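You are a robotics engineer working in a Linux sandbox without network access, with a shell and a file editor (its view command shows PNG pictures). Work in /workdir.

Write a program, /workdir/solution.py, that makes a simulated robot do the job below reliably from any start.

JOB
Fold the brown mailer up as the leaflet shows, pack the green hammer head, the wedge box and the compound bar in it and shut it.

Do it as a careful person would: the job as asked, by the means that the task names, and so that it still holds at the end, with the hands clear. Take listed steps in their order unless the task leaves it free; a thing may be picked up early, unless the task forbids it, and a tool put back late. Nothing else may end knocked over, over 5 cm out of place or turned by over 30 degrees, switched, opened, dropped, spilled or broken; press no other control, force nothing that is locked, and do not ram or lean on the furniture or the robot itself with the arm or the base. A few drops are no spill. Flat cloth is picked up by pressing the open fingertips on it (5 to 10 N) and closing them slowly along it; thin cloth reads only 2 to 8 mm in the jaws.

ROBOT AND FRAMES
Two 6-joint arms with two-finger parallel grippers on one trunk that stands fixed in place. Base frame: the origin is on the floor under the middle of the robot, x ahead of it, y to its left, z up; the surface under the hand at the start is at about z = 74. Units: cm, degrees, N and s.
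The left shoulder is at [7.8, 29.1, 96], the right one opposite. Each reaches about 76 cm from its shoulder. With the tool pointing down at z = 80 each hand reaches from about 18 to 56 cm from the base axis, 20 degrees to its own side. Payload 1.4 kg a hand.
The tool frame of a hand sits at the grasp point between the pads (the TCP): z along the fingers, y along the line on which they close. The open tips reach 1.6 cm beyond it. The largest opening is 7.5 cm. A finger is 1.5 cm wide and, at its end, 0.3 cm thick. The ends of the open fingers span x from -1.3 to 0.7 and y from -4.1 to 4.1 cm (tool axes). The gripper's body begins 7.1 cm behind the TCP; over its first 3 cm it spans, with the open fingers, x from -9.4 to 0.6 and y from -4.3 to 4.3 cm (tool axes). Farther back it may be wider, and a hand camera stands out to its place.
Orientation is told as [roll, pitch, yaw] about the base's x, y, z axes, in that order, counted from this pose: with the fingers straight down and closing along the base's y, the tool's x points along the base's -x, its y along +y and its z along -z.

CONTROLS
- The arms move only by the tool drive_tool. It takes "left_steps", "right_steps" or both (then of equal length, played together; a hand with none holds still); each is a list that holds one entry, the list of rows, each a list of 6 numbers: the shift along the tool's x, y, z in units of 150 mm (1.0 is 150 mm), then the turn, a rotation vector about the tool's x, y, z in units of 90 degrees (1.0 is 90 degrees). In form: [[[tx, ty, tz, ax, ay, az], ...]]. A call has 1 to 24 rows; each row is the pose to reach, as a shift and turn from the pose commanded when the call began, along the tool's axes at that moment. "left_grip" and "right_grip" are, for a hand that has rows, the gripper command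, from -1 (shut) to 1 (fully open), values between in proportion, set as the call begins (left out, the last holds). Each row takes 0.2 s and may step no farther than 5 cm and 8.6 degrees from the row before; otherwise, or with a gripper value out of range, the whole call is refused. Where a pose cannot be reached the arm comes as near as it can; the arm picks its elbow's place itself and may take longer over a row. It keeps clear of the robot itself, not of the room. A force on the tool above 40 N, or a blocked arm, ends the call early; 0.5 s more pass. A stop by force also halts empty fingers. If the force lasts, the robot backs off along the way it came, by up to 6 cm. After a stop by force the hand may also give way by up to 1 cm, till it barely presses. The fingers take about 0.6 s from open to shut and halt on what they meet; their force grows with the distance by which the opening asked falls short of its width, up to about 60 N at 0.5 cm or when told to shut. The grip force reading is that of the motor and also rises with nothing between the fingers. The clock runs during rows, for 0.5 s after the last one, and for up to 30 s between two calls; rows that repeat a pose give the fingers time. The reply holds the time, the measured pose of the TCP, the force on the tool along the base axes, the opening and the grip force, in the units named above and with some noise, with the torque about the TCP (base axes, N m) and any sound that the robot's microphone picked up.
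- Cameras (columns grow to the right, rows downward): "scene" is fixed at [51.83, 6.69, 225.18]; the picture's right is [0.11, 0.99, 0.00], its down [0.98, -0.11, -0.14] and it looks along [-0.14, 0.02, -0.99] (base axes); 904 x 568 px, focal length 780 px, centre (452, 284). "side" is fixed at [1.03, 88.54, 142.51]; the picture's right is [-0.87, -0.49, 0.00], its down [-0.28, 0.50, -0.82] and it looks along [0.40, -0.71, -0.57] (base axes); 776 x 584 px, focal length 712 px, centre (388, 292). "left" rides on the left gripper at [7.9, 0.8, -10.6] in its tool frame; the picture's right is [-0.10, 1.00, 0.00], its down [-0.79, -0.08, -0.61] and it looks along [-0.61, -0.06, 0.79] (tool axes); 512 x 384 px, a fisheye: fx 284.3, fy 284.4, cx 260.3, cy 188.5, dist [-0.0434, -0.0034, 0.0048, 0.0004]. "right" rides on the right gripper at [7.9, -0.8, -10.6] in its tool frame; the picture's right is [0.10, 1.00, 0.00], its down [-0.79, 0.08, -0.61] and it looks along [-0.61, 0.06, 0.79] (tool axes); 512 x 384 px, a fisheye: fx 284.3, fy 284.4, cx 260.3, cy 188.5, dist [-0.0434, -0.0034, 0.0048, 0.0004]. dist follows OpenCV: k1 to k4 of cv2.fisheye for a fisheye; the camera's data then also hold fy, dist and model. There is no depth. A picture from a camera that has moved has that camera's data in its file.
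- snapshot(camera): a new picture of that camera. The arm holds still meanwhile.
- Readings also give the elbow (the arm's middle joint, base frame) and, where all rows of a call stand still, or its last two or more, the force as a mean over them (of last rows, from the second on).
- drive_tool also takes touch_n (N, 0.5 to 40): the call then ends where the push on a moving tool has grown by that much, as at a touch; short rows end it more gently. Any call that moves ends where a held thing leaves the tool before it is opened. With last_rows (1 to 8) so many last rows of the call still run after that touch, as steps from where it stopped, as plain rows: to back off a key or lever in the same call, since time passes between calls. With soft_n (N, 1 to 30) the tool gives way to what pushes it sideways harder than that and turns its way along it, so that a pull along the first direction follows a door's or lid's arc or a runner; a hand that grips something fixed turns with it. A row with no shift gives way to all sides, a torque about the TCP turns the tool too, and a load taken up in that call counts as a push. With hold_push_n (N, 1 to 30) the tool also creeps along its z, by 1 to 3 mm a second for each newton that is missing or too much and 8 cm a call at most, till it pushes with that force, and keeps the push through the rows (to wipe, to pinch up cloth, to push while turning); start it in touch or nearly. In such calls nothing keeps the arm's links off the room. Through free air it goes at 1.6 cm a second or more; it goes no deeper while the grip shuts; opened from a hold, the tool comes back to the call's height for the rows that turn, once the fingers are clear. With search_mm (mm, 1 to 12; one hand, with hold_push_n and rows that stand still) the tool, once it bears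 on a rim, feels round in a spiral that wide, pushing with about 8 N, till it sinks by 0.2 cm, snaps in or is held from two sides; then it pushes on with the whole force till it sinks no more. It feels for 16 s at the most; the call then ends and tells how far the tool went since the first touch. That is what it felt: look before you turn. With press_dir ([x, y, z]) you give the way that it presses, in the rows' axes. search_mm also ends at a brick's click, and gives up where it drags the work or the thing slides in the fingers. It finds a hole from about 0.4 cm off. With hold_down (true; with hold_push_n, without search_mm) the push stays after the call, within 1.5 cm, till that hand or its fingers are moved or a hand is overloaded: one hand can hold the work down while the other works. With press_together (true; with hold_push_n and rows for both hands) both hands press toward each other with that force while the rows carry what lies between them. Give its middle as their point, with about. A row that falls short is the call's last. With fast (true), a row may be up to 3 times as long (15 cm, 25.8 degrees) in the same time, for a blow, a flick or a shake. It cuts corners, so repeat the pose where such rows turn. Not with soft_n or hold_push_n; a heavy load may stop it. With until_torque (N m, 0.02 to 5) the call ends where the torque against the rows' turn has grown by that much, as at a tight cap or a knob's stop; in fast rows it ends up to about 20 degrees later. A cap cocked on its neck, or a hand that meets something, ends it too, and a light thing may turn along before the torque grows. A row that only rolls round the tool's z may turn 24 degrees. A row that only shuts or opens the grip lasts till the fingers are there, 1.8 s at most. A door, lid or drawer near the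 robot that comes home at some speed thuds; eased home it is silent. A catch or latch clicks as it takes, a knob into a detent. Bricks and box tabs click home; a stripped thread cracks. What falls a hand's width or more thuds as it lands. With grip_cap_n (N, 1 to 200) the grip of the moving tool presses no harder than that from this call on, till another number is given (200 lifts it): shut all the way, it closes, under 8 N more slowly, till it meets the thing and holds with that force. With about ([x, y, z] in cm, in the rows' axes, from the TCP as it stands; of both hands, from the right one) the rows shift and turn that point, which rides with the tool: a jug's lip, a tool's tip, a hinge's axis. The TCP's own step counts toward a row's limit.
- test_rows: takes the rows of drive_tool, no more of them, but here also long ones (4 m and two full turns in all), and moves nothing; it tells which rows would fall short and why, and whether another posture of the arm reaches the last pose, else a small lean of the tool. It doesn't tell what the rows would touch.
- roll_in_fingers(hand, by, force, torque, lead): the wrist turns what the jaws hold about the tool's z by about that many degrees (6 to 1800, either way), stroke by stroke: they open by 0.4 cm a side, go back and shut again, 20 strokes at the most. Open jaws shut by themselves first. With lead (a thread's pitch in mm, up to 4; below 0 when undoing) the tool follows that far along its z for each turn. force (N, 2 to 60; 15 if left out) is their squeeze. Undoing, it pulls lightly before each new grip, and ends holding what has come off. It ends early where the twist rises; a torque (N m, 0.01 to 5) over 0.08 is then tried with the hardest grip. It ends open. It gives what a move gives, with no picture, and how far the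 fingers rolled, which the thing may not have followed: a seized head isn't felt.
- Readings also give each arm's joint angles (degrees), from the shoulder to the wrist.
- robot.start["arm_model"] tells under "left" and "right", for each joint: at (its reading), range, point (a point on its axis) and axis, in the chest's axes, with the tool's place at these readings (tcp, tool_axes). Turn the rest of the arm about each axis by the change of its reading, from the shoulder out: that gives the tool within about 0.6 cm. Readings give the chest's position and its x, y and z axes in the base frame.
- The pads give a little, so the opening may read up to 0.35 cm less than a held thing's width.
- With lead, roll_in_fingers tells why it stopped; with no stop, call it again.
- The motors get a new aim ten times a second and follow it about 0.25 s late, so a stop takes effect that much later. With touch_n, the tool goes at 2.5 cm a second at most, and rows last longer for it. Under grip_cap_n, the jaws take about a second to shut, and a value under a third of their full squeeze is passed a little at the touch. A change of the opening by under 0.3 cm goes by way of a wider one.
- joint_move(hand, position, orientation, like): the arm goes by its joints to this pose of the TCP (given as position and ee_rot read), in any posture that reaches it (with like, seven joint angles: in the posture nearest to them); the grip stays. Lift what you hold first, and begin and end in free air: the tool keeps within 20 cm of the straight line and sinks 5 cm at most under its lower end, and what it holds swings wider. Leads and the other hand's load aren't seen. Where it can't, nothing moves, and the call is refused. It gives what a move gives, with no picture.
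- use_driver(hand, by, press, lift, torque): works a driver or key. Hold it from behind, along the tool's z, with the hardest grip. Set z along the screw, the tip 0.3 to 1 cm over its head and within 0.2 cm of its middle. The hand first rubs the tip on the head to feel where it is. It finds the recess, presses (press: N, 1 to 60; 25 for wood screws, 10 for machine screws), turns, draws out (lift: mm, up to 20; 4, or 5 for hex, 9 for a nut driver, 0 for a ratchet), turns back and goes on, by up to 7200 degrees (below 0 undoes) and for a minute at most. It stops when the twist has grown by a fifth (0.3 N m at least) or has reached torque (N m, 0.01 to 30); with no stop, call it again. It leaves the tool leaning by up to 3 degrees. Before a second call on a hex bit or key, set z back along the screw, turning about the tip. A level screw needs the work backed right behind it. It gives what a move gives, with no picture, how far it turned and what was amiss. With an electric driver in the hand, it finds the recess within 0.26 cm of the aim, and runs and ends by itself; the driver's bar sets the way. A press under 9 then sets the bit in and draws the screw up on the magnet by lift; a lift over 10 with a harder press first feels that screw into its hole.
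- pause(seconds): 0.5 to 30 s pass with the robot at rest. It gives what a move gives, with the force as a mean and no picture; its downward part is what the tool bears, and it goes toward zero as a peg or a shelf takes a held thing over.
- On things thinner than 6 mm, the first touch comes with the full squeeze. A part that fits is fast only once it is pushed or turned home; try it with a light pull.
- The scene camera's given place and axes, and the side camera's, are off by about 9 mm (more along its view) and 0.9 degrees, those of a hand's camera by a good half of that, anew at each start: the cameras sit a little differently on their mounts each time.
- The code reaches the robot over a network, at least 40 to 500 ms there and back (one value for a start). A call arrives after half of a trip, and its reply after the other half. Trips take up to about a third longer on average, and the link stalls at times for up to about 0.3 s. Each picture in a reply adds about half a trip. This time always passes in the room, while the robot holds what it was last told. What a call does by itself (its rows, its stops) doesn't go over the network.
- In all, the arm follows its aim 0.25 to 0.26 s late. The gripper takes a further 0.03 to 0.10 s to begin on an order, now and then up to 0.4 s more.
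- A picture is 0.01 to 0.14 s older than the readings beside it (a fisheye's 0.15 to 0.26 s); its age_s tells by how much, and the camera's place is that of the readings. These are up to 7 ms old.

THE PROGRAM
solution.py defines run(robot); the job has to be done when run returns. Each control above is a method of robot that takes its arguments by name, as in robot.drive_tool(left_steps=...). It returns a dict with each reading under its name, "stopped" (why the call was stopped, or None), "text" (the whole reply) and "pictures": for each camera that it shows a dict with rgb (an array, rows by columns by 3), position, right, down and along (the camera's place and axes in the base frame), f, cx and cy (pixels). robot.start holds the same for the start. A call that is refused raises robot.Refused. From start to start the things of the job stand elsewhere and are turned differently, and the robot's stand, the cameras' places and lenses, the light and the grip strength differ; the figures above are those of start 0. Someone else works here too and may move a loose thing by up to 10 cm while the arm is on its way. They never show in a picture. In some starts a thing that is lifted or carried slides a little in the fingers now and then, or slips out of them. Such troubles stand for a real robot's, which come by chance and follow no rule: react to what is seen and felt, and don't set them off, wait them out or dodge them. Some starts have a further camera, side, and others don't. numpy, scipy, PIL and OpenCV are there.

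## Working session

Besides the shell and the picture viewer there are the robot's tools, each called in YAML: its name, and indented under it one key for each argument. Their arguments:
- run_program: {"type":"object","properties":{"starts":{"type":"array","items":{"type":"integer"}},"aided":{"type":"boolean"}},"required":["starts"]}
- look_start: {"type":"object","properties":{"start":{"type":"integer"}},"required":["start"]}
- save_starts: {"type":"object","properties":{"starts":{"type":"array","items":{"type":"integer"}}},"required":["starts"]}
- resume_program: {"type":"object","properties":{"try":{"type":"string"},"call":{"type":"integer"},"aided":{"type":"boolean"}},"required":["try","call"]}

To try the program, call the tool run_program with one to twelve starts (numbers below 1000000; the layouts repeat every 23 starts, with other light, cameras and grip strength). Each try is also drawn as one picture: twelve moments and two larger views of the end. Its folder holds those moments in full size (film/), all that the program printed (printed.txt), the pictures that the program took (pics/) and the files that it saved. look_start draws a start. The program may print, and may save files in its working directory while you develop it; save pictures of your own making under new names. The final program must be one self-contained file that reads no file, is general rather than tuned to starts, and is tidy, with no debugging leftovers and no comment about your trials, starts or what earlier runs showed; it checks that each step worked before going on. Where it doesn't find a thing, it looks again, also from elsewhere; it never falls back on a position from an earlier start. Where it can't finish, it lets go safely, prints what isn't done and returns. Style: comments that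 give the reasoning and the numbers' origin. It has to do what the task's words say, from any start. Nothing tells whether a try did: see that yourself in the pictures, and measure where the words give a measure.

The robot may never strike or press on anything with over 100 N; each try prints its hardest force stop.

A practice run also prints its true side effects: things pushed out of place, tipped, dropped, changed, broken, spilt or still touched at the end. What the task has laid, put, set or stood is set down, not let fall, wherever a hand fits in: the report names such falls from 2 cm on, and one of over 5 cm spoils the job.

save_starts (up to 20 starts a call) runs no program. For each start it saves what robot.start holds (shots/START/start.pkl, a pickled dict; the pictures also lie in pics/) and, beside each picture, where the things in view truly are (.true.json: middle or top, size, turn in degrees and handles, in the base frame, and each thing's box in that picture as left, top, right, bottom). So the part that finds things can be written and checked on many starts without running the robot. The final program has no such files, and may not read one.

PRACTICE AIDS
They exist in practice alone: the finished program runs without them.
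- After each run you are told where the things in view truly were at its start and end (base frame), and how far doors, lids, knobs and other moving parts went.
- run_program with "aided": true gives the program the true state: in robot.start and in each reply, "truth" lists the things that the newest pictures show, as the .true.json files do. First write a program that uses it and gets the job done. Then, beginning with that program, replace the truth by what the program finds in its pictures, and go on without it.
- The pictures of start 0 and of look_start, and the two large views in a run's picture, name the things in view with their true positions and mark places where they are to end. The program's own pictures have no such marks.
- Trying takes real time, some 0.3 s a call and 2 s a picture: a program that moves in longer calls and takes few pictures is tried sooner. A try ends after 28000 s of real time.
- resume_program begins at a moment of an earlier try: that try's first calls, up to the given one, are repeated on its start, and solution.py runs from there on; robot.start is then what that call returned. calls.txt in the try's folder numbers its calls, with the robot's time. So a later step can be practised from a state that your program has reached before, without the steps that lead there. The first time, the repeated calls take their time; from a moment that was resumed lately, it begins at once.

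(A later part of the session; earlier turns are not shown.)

```bash
cd /workdir && ls && wc -l src/*.py *.py && cat src/kin.py src/arm.py
```

```text
cal1.pkl
cal1.py
cal2.py
cal3.py
cal4.pkl
cal4.py
dry.py
e4.py
fit.py
lg.py
mk0.py
mont.py
old
pics
plan.py
runs
selfmodel.pkl
shots
show.py
solution.py
src
start0
t.py
tools.py
twin.py
v
  143 src/arm.py
   50 src/dev0.py
   46 src/dev1.py
  242 src/fold.py
   29 src/gap.py
   71 src/kin.py
   57 cal1.py
   43 cal2.py
   33 cal3.py
   28 cal4.py
   21 dry.py
    8 e4.py
   51 fit.py
    5 lg.py
   12 mk0.py
   14 mont.py
   40 plan.py
   15 show.py
  536 solution.py
   11 t.py
   22 tools.py
  152 twin.py
 1629 total
from collections import namedtuple

import cv2
import numpy as np
from numpy.linalg import norm
from scipy.spatial.transform import Rotation

DOWN = np.diag([-1.0, 1.0, -1.0])
SIGN = {"left": 1.0, "right": -1.0}
Q_LOW = np.array([-148.0, -88, 2, -88, 2, -118])
Q_HIGH = np.array([173.0, 118, 175, 88, 178, 118])
Q_HOME = np.array([0.0, 0, 90, 0, 90, 0])


def turn(axis, degrees):
    axis = np.asarray(axis, float)
    x, y, z = axis / np.linalg.norm(axis)
    k = np.array([[0, -z, y], [z, 0, -x], [-y, x, 0]])
    a = np.radians(degrees)
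    return np.eye(3) + np.sin(a) * k + (1 - np.cos(a)) * k @ k


def from_rpy(rpy):
    return Rotation.from_euler("xyz", rpy, degrees=True).as_matrix() @ DOWN


def to_rpy(R):
    return Rotation.from_matrix(R @ DOWN).as_euler("xyz", degrees=True)


def chain(hand, q):
    s = SIGN[hand]
    y = 30 * s
    points = np.array([[6, y, 91.9], [8, y, 96], [8, y, 122.4], [32.5, y, 128.4], [39.9, y, 128.4], [43.43, y, 128.4]])
    axes = np.array([[0, 0, -s], [0, 1, 0], [0, 1, 0], [0, 1, 0], [0, 0, s], [-s, 0, 0]])
    R, t = np.eye(3), np.zeros(3)
    P, A = [], []
    for p, a, d in zip(points, axes, np.asarray(q) - Q_HOME):
        P.append(R @ p + t)
        A.append(R @ a)
        r = turn(a, d)
        t = t + R @ (p - r @ p)
        R = R @ r
    return R @ [56.53, y, 124.0] + t, R @ np.array([[0, 0, 1.0], [0, 1, 0], [-1, 0, 0]]), np.array(P), np.array(A)


def joints_for(hand, p, R):
    s = SIGN[hand]
    w = p - R @ [4.4, 0, 16.63] - [6, 30 * s, 96]
    az = np.degrees(np.arctan2(w[1], w[0]))
    M = turn([0, 0, 1], -az) @ R
    z = M[:, 2]
    swing = np.degrees(np.arcsin(np.clip(z[1], -1, 1)))
    pitch = np.degrees(np.arctan2(-z[2], z[0]))
    N = turn([0, 0, 1], -swing) @ turn([0, 1, 0], -pitch) @ M
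    roll = np.degrees(np.arctan2(N[2, 1], N[1, 1]))
    r = np.hypot(w[0], w[1]) - 2 - 7.4 * np.cos(np.radians(pitch))
    h = w[2] + 7.4 * np.sin(np.radians(pitch))
    a, b, d = 26.4, np.hypot(24.5, 6), np.hypot(r, h)
    if d >= a + b or d < 2:
        return None
    q2 = 90 - np.degrees(np.arctan2(h, r) + np.arccos((a * a + d * d - b * b) / (2 * a * d)))
    q3 = 180 - np.degrees(np.arccos((a * a + b * b - d * d) / (2 * a * b)) - np.arctan2(6, 24.5))
    return np.array([-s * az, q2, q3, pitch - q2 - q3 + 90, 90 + s * swing, -s * roll])


def margin(hand, p, R):
    q = joints_for(hand, p, R)
    if q is None:
        return -99.0
    return min((q - Q_LOW).min(), (Q_HIGH - q).min(), q[2] - 20)


UP = np.array([0.0, 0.0, 1.0])
RAD = np.pi / 180
TABLE = 74.0
OTHER = {"left": "right", "right": "left"}
TIP = {"left": np.array([-0.1, 0, 1.45]), "right": np.array([-0.1, 0, 1.58])}
STIFFNESS = np.array([72, 72, 72, 13, 12, 10]) * RAD
SAG = np.array([0, 0.04, 0.04, 0.3, 0.3, 0])


def unit(v):
    v = np.asarray(v, float)
    return v / np.linalg.norm(v)


def spin(rotvec):
    angle = np.linalg.norm(rotvec)
    return turn(rotvec, angle) if angle > 1e-9 else np.eye(3)


def rotvec(R):
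    return Rotation.from_matrix(R).as_rotvec(degrees=True)


def sag(hand, q):
    p, R, P, A = chain(hand, q)
    masses = [(1.4, (P[1] + P[2]) / 2), (1.0, (P[2] + P[3]) / 2), (0.45, 0.2 * P[3] + 0.8 * P[4] + 5 * SIGN[hand] * A[4]),
              (0.4, P[5]), (0.7, p + R @ [-4.2, 0, -9.5])]
    torque = np.zeros(6)
    for k, (m, c) in enumerate(masses, 2):
        r = c - P[:k]
        torque[:k] += 0.0981 * m * (r[:, 0] * A[:k, 1] - r[:, 1] * A[:k, 0])
    return SAG * torque


class Arm:
    def __init__(self, hand):
        self.hand = hand
        self.fix = np.zeros(17)
        self.foot = np.array([6, 30 * SIGN[hand], 91.9])

    def real(self, p, R):
        q = joints_for(self.hand, p, R)
        p, R, _, _ = chain(self.hand, q + self.fix[:6] + sag(self.hand, q))
        B = spin([*self.fix[15:17], 0])
        return self.foot + self.fix[12:15] + B @ (p - self.foot), B @ R

    def read(self, p, R, push=None):
        B = spin([*self.fix[15:17], 0]).T
        q = joints_for(self.hand, self.foot + B @ (p - self.foot - self.fix[12:15]), B @ R)
        if q is None:
            raise ValueError(f"out of reach {self.hand} {p}")
        q = q - self.fix[:6] - sag(self.hand, q)
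        if push is not None:
            p, R, P, A = chain(self.hand, q)
            q = q + (np.cross(A, p + R @ TIP[self.hand] - P) @ push[:3] + A @ push[3:]) / 100 / STIFFNESS
        if (q < Q_LOW).any() or (q > Q_HIGH).any():
            raise ValueError(f"LIMIT {self.hand} {p.round(1)} {q.round(0)}")
        return chain(self.hand, q)[:2]


Way = namedtuple("Way", "place axes wrench step", defaults=(np.zeros(6), 2.5))


class Stopped(Exception):
    pass


class Rig:
    def __init__(self, robot):
        self.robot = robot
        self.last = robot.start
        self.arm = {h: Arm(h) for h in SIGN}
        self.order, self.aim = {}, {}
        for h in SIGN:
            self.forget(h)

    def forget(self, h):
        self.order[h] = self.reading(h)
        self.aim[h] = Way(*self.tip(h))

    def reading(self, h):
        return np.array(self.last[h + "_position"]), from_rpy(self.last[h + "_ee_rot"])

    def opening(self, h):
        return self.last[h + "_gripper_width"]

    def tip(self, h):
        p, R = self.arm[h].real(*self.reading(h))
        return p + R @ TIP[h], R

    def load(self, h):
        q = joints_for(h, *self.reading(h))
        p, R, P, A = chain(h, q)
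        J = np.cross(A, p + R @ TIP[h] - P) / 100
        torque = (joints_for(h, *self.order[h]) - q) * STIFFNESS - A @ self.aim[h].wrench[3:] / 100
        return np.linalg.lstsq(J / STIFFNESS[:, None] ** 0.5, torque / STIFFNESS ** 0.5, rcond=None)[0]

    def jump(self, h, way):
        p, R = self.arm[h].read(way.place - way.axes @ TIP[h], way.axes)
        self.last = self.robot.joint_move(hand=h, position=p.tolist(), orientation=to_rpy(R).tolist())
        self.order[h] = p, R
        self.aim[h] = Way(way.place, way.axes)

    def between(self, h, a, b, t):
        R = spin(rotvec(b.axes @ a.axes.T) * t) @ a.axes
        return self.arm[h].read(a.place + t * (b.place - a.place) - R @ TIP[h], R, a.wrench + t * (b.wrench - a.wrench))

    def move(self, paths, width=None, rest=0, **options):
        paths = {h: [self.aim[h], *path] for h, path in paths.items()}
        poses = {h: [] for h in paths}
        for k in range(1, max(map(len, paths.values()))):
            legs = {h: (path[min(k - 1, len(path) - 1)], path[min(k, len(path) - 1)]) for h, path in paths.items()}
            n = max(1, *(int(norm(b.place - a.place) / b.step + 0.95) for a, b in legs.values()),
                    *(int(norm((b.wrench - a.wrench)[:3]) / 6 + 0.95) for a, b in legs.values()))
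            while True:
                rows = {h: [self.between(h, a, b, i / n) for i in range(1, n + 1)] for h, (a, b) in legs.items()}
                size = max(max(norm(q - p) / 4.8, norm(rotvec(R.T @ S)) / 8.4) for h in rows
                           for (p, R), (q, S) in zip([[self.order[h], *poses[h]][-1], *rows[h]], rows[h]))
                if size <= 1:
                    break
                n = int(n * size) + 1
            for h in rows:
                poses[h] += rows[h]
        for h in poses:
            self.aim[h] = paths[h][-1]
            poses[h] += [poses[h][-1] if poses[h] else self.order[h]] * rest
        for first in range(0, max(map(len, poses.values())), 24):
            call = dict(options)
            for h in poses:
                p0, R0 = self.order[h]
                part = poses[h][first:first + 24]
                call[h + "_steps"] = [[np.r_[R0.T @ (p - p0) / 15, rotvec(R0.T @ R) / 90].tolist() for p, R in part]]
                if width is not None:
                    call[h + "_grip"] = width / 3.75 - 1
            self.last = self.robot.drive_tool(**call)
            for h in poses:
                self.order[h] = poses[h][:first + 24][-1]
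            if self.last["stopped"] or "out of reach" in self.last["text"]:
                for h in poses:
                    self.forget(h)
                raise Stopped(self.last["stopped"] or "out of reach")
```

```bash
cd /workdir && cat src/fold.py src/dev1.py mk0.py src/gap.py
```

```text
U, V = np.eye(3)[:2]
ZERO = np.zeros(3)


def vec(*parts):
    return np.array(parts, float)


def sin(degrees):
    return np.sin(degrees * RAD)


def cos(degrees):
    return np.cos(degrees * RAD)


def stages(first, last, step):
    return np.linspace(first, last, int(abs(last - first) / step + 0.99) + 1)[1:]


def grip(side=0, front=0, camera=-90, swing=0):
    return turn(UP, -swing) @ turn(U, front) @ turn(V, side) @ turn(UP, camera - 180) @ DOWN


class Folder(Rig):
    def frame(self, h):
        return turn(UP, self.yaw) * [-SIGN[h], 1, 1]

    def way(self, h, place, axes, force=ZERO, step=2.5, finger=0):
        B = self.frame(h)
        arm, force = B @ axes[:, 1] * finger, B @ force
        return Way(self.centre + B @ place - arm, B @ axes * [1, -SIGN[h], 1], np.r_[force, np.cross(arm, force)], step)

    def go(self, h, *ways, **options):
        self.move({h: [self.way(h, *w) for w in ways]}, **options)

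    def fly(self, h, *way):
        self.jump(h, self.way(h, *way))

    def lag(self, h):
        return self.frame(h).T @ (self.aim[h].place - self.tip(h)[0])

    def park(self, h):
        self.jump(h, Way(vec(28, 36 * SIGN[h], 96), DOWN))

    def insist(self, h, most, within=0.2, tries=3):
        for _ in range(tries):
            if norm(self.lag(h)) < within:
                break
            force = self.load(h)
            force *= min(1, most / norm(force))
            self.move({h: [self.aim[h]._replace(wrench=np.r_[force, self.aim[h].wrench[3:]])]})
        return norm(self.lag(h))

    def hold(self, h, u, v, axes, force=18, height=0.3):
        p = vec(u, v, height)
        self.go(h, (p + 1.5 * UP, axes), (p + 0.8 * UP, axes), width=0)
        p = p + self.lag(h) * [1, 1, 0]
        self.go(h, (p, axes, ZERO, 0.4), (p, axes, -2 * UP), (p, axes, -force * UP))

    def lift(self, h, by=8):
        p, R = self.aim[h][:2]
        self.move({h: [Way(p, R), Way(p + by * UP, R)]})

    def nip(self, h, crease, out, depth, camera, to=33, pitch=0, squeeze=10, strokes=1, press=18):
        axis = np.cross(out, UP)
        upright = grip(camera=camera)
        upright = turn(upright[:, 1], pitch) @ upright
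        inner = -np.sign(upright[:, 1] @ out)
        root = vec(*crease, 0.28) - 0.4 * out

        def at(angle, force=0, share=1.05, z=0, step=2.5):
            R = turn(axis, angle - 2.2) @ upright
            finger = inner * width * (share - 0.5)
            return root + shift + z * UP - inner * R[:, 1] * width * (1 - share), R, -force * UP, step, finger

        width, shift = min(7.5, depth + 0.9), ZERO
        self.fly(h, *at(0, z=6))
        for _ in range(strokes):
            self.go(h, at(0, z=1.5), at(0, z=0.8), width=width, grip_cap_n=200)
            shift = self.lag(h) * [1, 1, 0]
            self.go(h, at(0, step=0.4), at(0, press, 0.77))
            self.go(h, *[at(0, press, s) for s in (0.8, 0.82, 0.85, 0.9)], width=depth - 1.3, grip_cap_n=10)
            width = self.opening(h)
            self.go(h, *[at(a, press) for a in (1, 2, 3, 5, 8, 12)])
            angle = 12
            if self.opening(h) > depth - 0.8:
                angle = to
                self.go(h, *[at(a, press) for a in stages(12, to, 3)], width=depth - 1.3, grip_cap_n=squeeze)
            self.note("nip", h)
            width = min(7.5, depth + 0.9)
            self.go(h, at(angle, press), at(angle / 2 + 4, press * 0.7, 1), at(8, 6, 1), at(8), at(4, z=1.5), width=width, grip_cap_n=200)
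        self.lift(h, 4)

    def pinch(self, angle, u=5, force=0, moment=0, r=2.5, h="right"):
        way = self.way(h, (u, -6.15 - r * cos(angle), 0.14 + r * sin(angle)), grip(28, 90 - angle, 0), -force * UP)
        return way._replace(wrench=way.wrench + np.r_[ZERO, self.frame("right") @ (-moment * U)])

    def take_front(self, h, angle, u=5, force=12):
        self.jump(h, self.pinch(82, u + 2, r=12, h=h))
        self.move({h: [self.pinch(angle, u + 1, r=8.5, h=h)]}, width=7, rest=1)
        self.move({h: [self.pinch(angle, u, h=h)]})
        self.go(h, width=0, rest=1)
        self.move({h: [self.pinch(90, u, force, 8, h=h)]})

    def leave_front(self, h, u=5):
        self.move({h: [self.pinch(85, u, h=h)]})
        self.move({h: [self.pinch(85, u, h=h)] * 2 + [self.pinch(85, u + 2, r=12, h=h)]}, width=4.5)

    def front_wall(self):
        h, u = "right", 4
        R = grip(28, 22, 0)

        def at(angle, force, push, bite=1.7):
            edge = vec(u, -6.15 - 6.7 * cos(angle), 6.7 * sin(angle))
            return edge + bite * vec(0, sin(22), -cos(22)), R, force * vec(0, cos(push), sin(push)), 1, 3

        self.nip(h, (4, -6.15), -V, 6.7, 0, squeeze=15, strokes=2)
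        self.see("front nip")
        self.go(h, ((u, -14, 5), R, ZERO, 2.5, 3), width=6)
        holder = grip(35, 0, 0)
        self.fly("left", (4, 1.5, 6), holder)
        self.hold("left", 4, 1.5, holder, 20)
        self.go(h, ((u, -14, 1.2), R, ZERO, 2, 3), ((u, -14, 0.2), R, ZERO, 0.4, 3), ((u, -13.7, 0.1), R, -1.5 * UP, 1, 3), ((u, -12.1, 0.1), R, vec(0, 3, -1.5), 0.6, 3))
        self.note("down", h)
        brace = self.aim["left"]._replace(wrench=self.aim["left"].wrench + np.r_[self.frame(h) @ (-4 * V), ZERO])
        self.move({h: [self.way(h, *at(*x)) for x in ((15, 6, 5), (20, 8, 22), (25, 8, 35), (32, 8, 35), (40, 8, 33), (50, 7.5, 28), (64, 7, 18))], "left": [brace]})
        self.note("hooked", h)
        self.go(h, at(78, 8, 12), at(88, 8, 0), at(95, 8, -8))
        self.insist(h, 12, 0.8, 1)
        self.note("up", h)
        self.go(h, at(80, 4, 10), at(60, 1, 20), at(35, 0, 0, 1))
        self.lift("left", 9)
        self.park("left")
        self.lift(h, 5)
        self.see("front up")
        self.take_front(h, 68, u, 2)
        self.move({h: [self.pinch(a, u, 4, 30) for a in stages(90, 131, 7)]})
        self.note("over", h)
        self.move({h: [self.pinch(110, u, 3, 15)]})
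        self.leave_front(h, u)
        self.see("front wall")

    def carry(self, h, centre, yaw):
        self.take_front(h, 76, force=0)
        self.centre, self.yaw = vec(*centre, TABLE), yaw
        self.move({h: [self.pinch(85, h=h)]})
        self.leave_front(h)
        self.see("carried")

    def back_wall(self, to=151):
        def at(angle, force=3.2, out=0):
            R = grip(np.interp(angle, [95, 135], [60, 38]), swing=np.interp(angle, [10, 50, 95, 130], [15, 3, -8, -5]))
            along, normal = vec(0, cos(angle), sin(angle)), vec(0, -sin(angle), cos(angle))
            behind = np.interp(angle, [0, 20, 90], [0, 1.0, 0.6])
            r, u = np.interp(angle, [110, 135], [13, 9.5]), np.interp(angle, [30, 80, 110, 135], [8, 6.5, 6.5, 4])
            return vec(u + out, 6.15, 0.14) + r * along - behind * normal, R, force * normal - force * U * max(0, cos(angle)) * 0.8, 1.5

        R = at(0)[1]
        self.fly("right", (18, 20, 8), R)
        steep = grip(12, 12, 0)
        self.fly("left", (1, -0.5, 10), steep)
        self.go("left", width=0, rest=1)
        self.hold("left", 1, 0.5, steep)
        self.go("right", ((16.7, 19.5, 1.5), R), ((16.5, 19.5, 0.2), R, ZERO, 0.5), width=0)
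        self.go("right", ((13.5, 19.5, 0.2), R, ZERO, 1), at(5, 1, 3), at(14, 2.5, 0.5), at(24), at(36))
        self.note("hooked", "right")
        self.go("right", *[at(a) for a in stages(36, 90, 10)])
        self.note("up", "right")
        self.go("right", at(75, 2), at(62, 0.5), at(48, 0))
        self.see("down")
        flat = grip(34, 5, -150)
        self.lift("left", 9)
        self.fly("left", (16, -0.5, 10), flat)
        self.hold("left", 15, -0.5, flat, 20)
        self.go("right", at(62, 0.8), at(76, 1.8), *[at(a, np.interp(a, [110, 132, 150], [2.8, 3.4, 6])) for a in stages(76, to, 10)])
        self.note("over", "right")
        self.insist("right", 9)
        self.note("over", "right")
        self.go("right", at(135, 2), at(120, 1), at(100, 0), at(78, 0), at(78, 0, 12))
        self.lift("left", 9)
        self.see("back wall")

    def ear(self, h, end, to=147):
        def at(angle, force=2.5):
            along, normal = vec(cos(angle), -end * sin(angle), 0), vec(-sin(angle), -end * cos(angle), 0)
            leans = [(45, -10, -150), (36, 2, -160), (22, 24, -170)] if end > 0 else [(25, 18, -150), (33, 18, -148), (35, 4, -157)]
            R = grip(*[np.interp(angle, [-10, 55, 125], column) for column in zip(*leans)])
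            return vec(10, 6.15 * end, 3) + 4 * along - 0.55 * normal, R, force * normal, 1.5

        first = at(-55 if end > 0 else -45, 0)
        self.fly(h, first[0] + (8, 0, 5), first[1])
        self.go(h, (first[0] + (5, 0, 2), first[1]), first, *[at(a, np.interp(a, [-20, 20], [0, 2.5])) for a in stages(-40, to, 15)], width=0)
        self.note("ear", h)
        self.insist(h, 6)
        self.note("ear", h)
        self.go(h, at(125, 1), at(100, 0), ((15, 0, 6), at(55)[1]), ((20, 0, 9), at(55)[1]))
        self.see("ear")

    def side_wall(self, h):
        v = -1.0

        def rise(angle, force=2.5, width=0):
            along, normal = vec(cos(angle), 0, sin(angle)), vec(-sin(angle), 0, cos(angle))
            R = grip(np.interp(angle, [25, 90], [60, 40])) @ turn(V, np.interp(angle, [0, 50], [10, 27]))
            return vec(10.32, v, 0.14) + 11.2 * along - 0.45 * min(1, angle / 20) * normal, R, force * normal, 1.5, width / 2

        def roll(angle, width, force=6):
            along, normal = vec(-sin(angle), 0, cos(angle)), vec(-cos(angle), 0, -sin(angle))
            fold = vec(10.32 - 0.68 * sin(min(angle, 90)), v, 6.84 + 0.68 * cos(min(angle, 90)))
            R = grip(np.interp(angle, [0, 60, 90, 135, 180], [40, 28, 22, 10, 0])) @ turn(V, 27)
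            push = np.interp(angle, [0, 90, 135, 180], [0, 80, 95, 90])
            return fold + 3.7 * along - np.interp(angle, [0, 90], [0.45, 0.2]) * normal, R, force * vec(-cos(push), 0, -sin(push)), 1, width / 2

        R = rise(0)[1]
        self.fly(h, (26, v, 7), R)
        self.go(h, ((26, v, 1.5), R), ((25.7, v, 0.2), R, ZERO, 0.5), width=0)
        self.go(h, ((22, v, 0.2), R, ZERO, 1), *[rise(a) for a in stages(0, 45, 9)])
        self.note("hooked", h)
        self.go(h, rise(60, width=5.5), *[rise(a, width=5.5) for a in stages(60, 90, 10)], width=5.5)
        self.note("up", h)
        self.go(h, *[roll(a, 5.5) for a in stages(0, 95, 12)])
        self.note("level", h)
        self.go(h, *[roll(a, 4.6, 7) for a in stages(95, 130, 9)], width=4.6)
        self.note("down", h)
        self.go(h, roll(150, 2.9, 5), roll(180, 1, 3), width=0, grip_cap_n=25, rest=2)
        self.note("shut", h)
        self.go(h, width=3, grip_cap_n=200, rest=1)
        self.lift(h, 7)
        self.see("side wall")

    def side(self, h):
        self.take_front(OTHER[h], 78)
        self.see("held")
        self.ear(h, 1)
        self.ear(h, -1)
        self.side_wall(h)
        self.park(h)
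        self.leave_front(OTHER[h])
        self.park(OTHER[h])


import pickle
np.set_printoptions(precision=1,suppress=True,linewidth=200)
class Dev(Folder):
    def __init__(s,robot):
        super().__init__(robot);s.ang={};s.ims=[]
        s.twin=not isinstance(robot,Spy)
        if s.twin: SAG[:]=0;TIP['left'][2]=TIP['right'][2]=1.55
        c=robot.snapshot(camera='scene')['pictures']['scene']['position']
        s.n=min(FIXES,key=lambda n:np.linalg.norm(np.array(FIXES[n]['cam'])-c))
        for h in SIGN: s.arm[h].fix=np.array(FIXES[s.n][h])*(not s.twin);s.forget(h)
        s.shown={};s.truth(None,('scene','side'))
    def truth(s,tag,cams,pose=True):
        for c in cams:
            r=s.robot.snapshot(camera=c)
            if tag and (c!='scene') and not(s.twin and c!='side'): s.ims.append((tag,c,r['pictures'][c],s.centre))
            for t in r['truth']:
                if t['name']=='brown mailer':
                    s.now=(*t['centre'][:2],t['yaw'],t['tilt'])
                    if pose: s.centre=np.array([*t['centre'][:2],TABLE]);s.yaw=t['yaw']
                elif 'now' in t: s.ang[''.join(w[0] for w in t['name'].split()[2:])]=t['now']
        ch={k:v for k,v in s.ang.items() if abs(v-s.shown.get(k,0))>1.5}
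        if tag: s.shown.update(ch)
        return 't%.0f (%g %g %g %g) '%(s.last['clock'],*s.now)+' '.join('%s=%.0f'%x for x in sorted(ch.items()))+('\n        '+s.robot.report() if s.twin else '')
    def see(s,tag): print(tag.upper(),s.truth(tag,('scene','side')))
    def note(s,tag,h):
        B=s.frame(h).T
        print(' ',tag,'lag',s.lag(h),'ff',B@s.aim[h].wrench[:3],'F',-B@s.last[h+'_ft_force'],'w',s.opening(h),s.truth(tag,('side',h),False))
    def save(s): pickle.dump(s.ims,open('ims.pkl','wb'))
class Spy:
    def __init__(s,robot): s.r=robot;s.start=robot.start if 'left_position' in robot.start else robot.pause(seconds=.5);s.Refused=robot.Refused;s.log=[]
    def __getattr__(s,name):
        def f(**kw):
            r=getattr(s.r,name)(**kw)
            s.log.append((name,kw,{k:v for k,v in r.items() if k!='pictures'}))
            for l in r['text'].split('\n'):
                if l and not l.startswith(('left_','right_','chest','clock','taken')) and 'joints allow' not in l and 'stops so far' not in l: print('   >>',l[:200])
            return r
        return f
def run(robot):
    spy=Spy(robot);d=Dev(spy)
    try: exp(d)
    except Exception as e:
        import traceback;print('FAIL',repr(e)[:100],[(f.name,f.lineno) for f in traceback.extract_tb(e.__traceback__)][2:]);d.see('fail')
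    finally: d.save();pickle.dump(spy.log,open('log.pkl','wb'))
import pickle,numpy as np,sys
from tools import start
Z=pickle.load(open('cal4.pkl','rb'))
ALL={}
for s in (6,7,18):
  fix={}
  for h in('left','right'):
    z=Z['runs/004_start%d'%s,h];f=np.r_[z[:6]*2,z[6:12]/2,z[12:17]]
    f[1:5]+=(z[17:21]*[.2,.2,1,1]-[.04,.04,.3,.3])*[8,5,.4,0];f[3]+=.06
    fix[h]=f.round(3).tolist()
  fix['cam']=list(map(float,start(s)['pictures']['scene']['position']));ALL[s]=fix
open('solution.py','w').write(''.join(open('src/%s.py'%f).read() for f in'kin arm gap fold dev1'.split())+'\nFIXES=%r\nL,R="left","right"\ndef exp(d):\n    %s\n'%(ALL,sys.argv[1]))

CAP=[(0,[0,1,1.3],[-1,4,-7],.5),(0,[0,-1,1.3],[-1,-4,-7],.5),(0,[0,1,1.3],[-9,4,-5.5],.5),(0,[0,-1,1.3],[-9,-4,-5.5],.5),
(0,[-8.4,2.7,-8.2],[-8.4,-2.7,-8.2],1.7),(0,[-1,2.8,-8.6],[-1,-2.8,-8.6],1.7),(0,[-4.6,0,-10],[-4.6,0,-15],3.1),(0,[9,1,-12],[9,-1,-12],1.6),(0,[0,0,-12],[8,0,-12],.7),
(1,[2,0,-1],[0,0,2],2.9),(2,[5.2,0,4.3],[7.6,0,7.3],3.6),(2,[2.1,0,3.9],[7.4,0,3.5],2.35),(2,[.4,-1.8,.5],[.4,1.8,.5],3.6),(3,[5,0,3.4],[25.2,0,.3],4.06),(4,[0,0,0],[26,0,0],5.2)]
LK=np.array([c[0] for c in CAP]);CX=np.array([[*c[1],*c[2],c[3]] for c in CAP],float)
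def caps(h,q):
    p,R,P,A=chain(h,q);s=SIGN[h]
    def fr(a,b,y):
        x=(b-a)/np.linalg.norm(b-a);return np.stack([x,y,np.cross(x,y)],1)
    x5=R[:,2];z5=A[4]*s
    F=[(p,R),(P[4],np.stack([x5,np.cross(z5,x5),z5],1)),(P[3],fr(P[3],P[4],A[3])),(P[2],fr(P[2],P[3],A[3])),(P[1],fr(P[1],P[2],A[3]))]
    o=np.array([F[k][0] for k in LK]);M=np.array([F[k][1] for k in LK])
    return o+np.einsum('kij,kj->ki',M,CX[:,:3]),o+np.einsum('kij,kj->ki',M,CX[:,3:6])
def segd(a,b,c,d):
    u=b-a;v=d-c;w=a-c;A=(u*u).sum(-1)+1e-9;B=(u*v).sum(-1);C=(v*v).sum(-1)+1e-9;D=(u*w).sum(-1);E=(v*w).sum(-1)
    s=np.clip((B*E-C*D)/(A*C-B*B+1e-9),0,1);t=np.clip((B*s+E)/C,0,1);s=np.clip((B*t-D)/A,0,1)
    return np.linalg.norm(w+s[...,None]*u-t[...,None]*v,axis=-1)
def gaps(Q):
    (a,b),(c,d)=E=[caps(h,Q[h]) for h in SIGN];r=CX[:,6]
    g=segd(a[:,None],b[:,None],c[None],d[None])-r[:,None]-r;hh=np.outer(LK==0,LK==0)
    out={'arm':g[~hh].min(),'hand':g[hh].min()}
    for h,(a,b) in zip(SIGN,E):
        p=(a+np.linspace(0,1,5)[:,None,None]*(b-a))[:,:-2]
        g1=np.hypot(np.maximum(p[...,0]-16,0),np.maximum(p[...,2]-89.2,0));g2=np.hypot(p[...,0]+1,p[...,1])-3
        g3=np.sqrt((p[...,0]-5)**2+(abs(p[...,1])-30)**2+np.maximum(abs(p[...,2]-90)-6,0)**2)-6
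        own=(segd(a[:9,None],b[:9,None],a[None,-2:],b[None,-2:])-r[:9,None]-r[-2:]).min()
        out['body'+h[0]]=min((np.minimum(np.minimum(g1,g2),g3)-r[:-2]).min(),own+2)
        out['lim'+h[0]]=min((Q[h]-Q_LOW).min(),(Q_HIGH-Q[h]).min())
    return out
```

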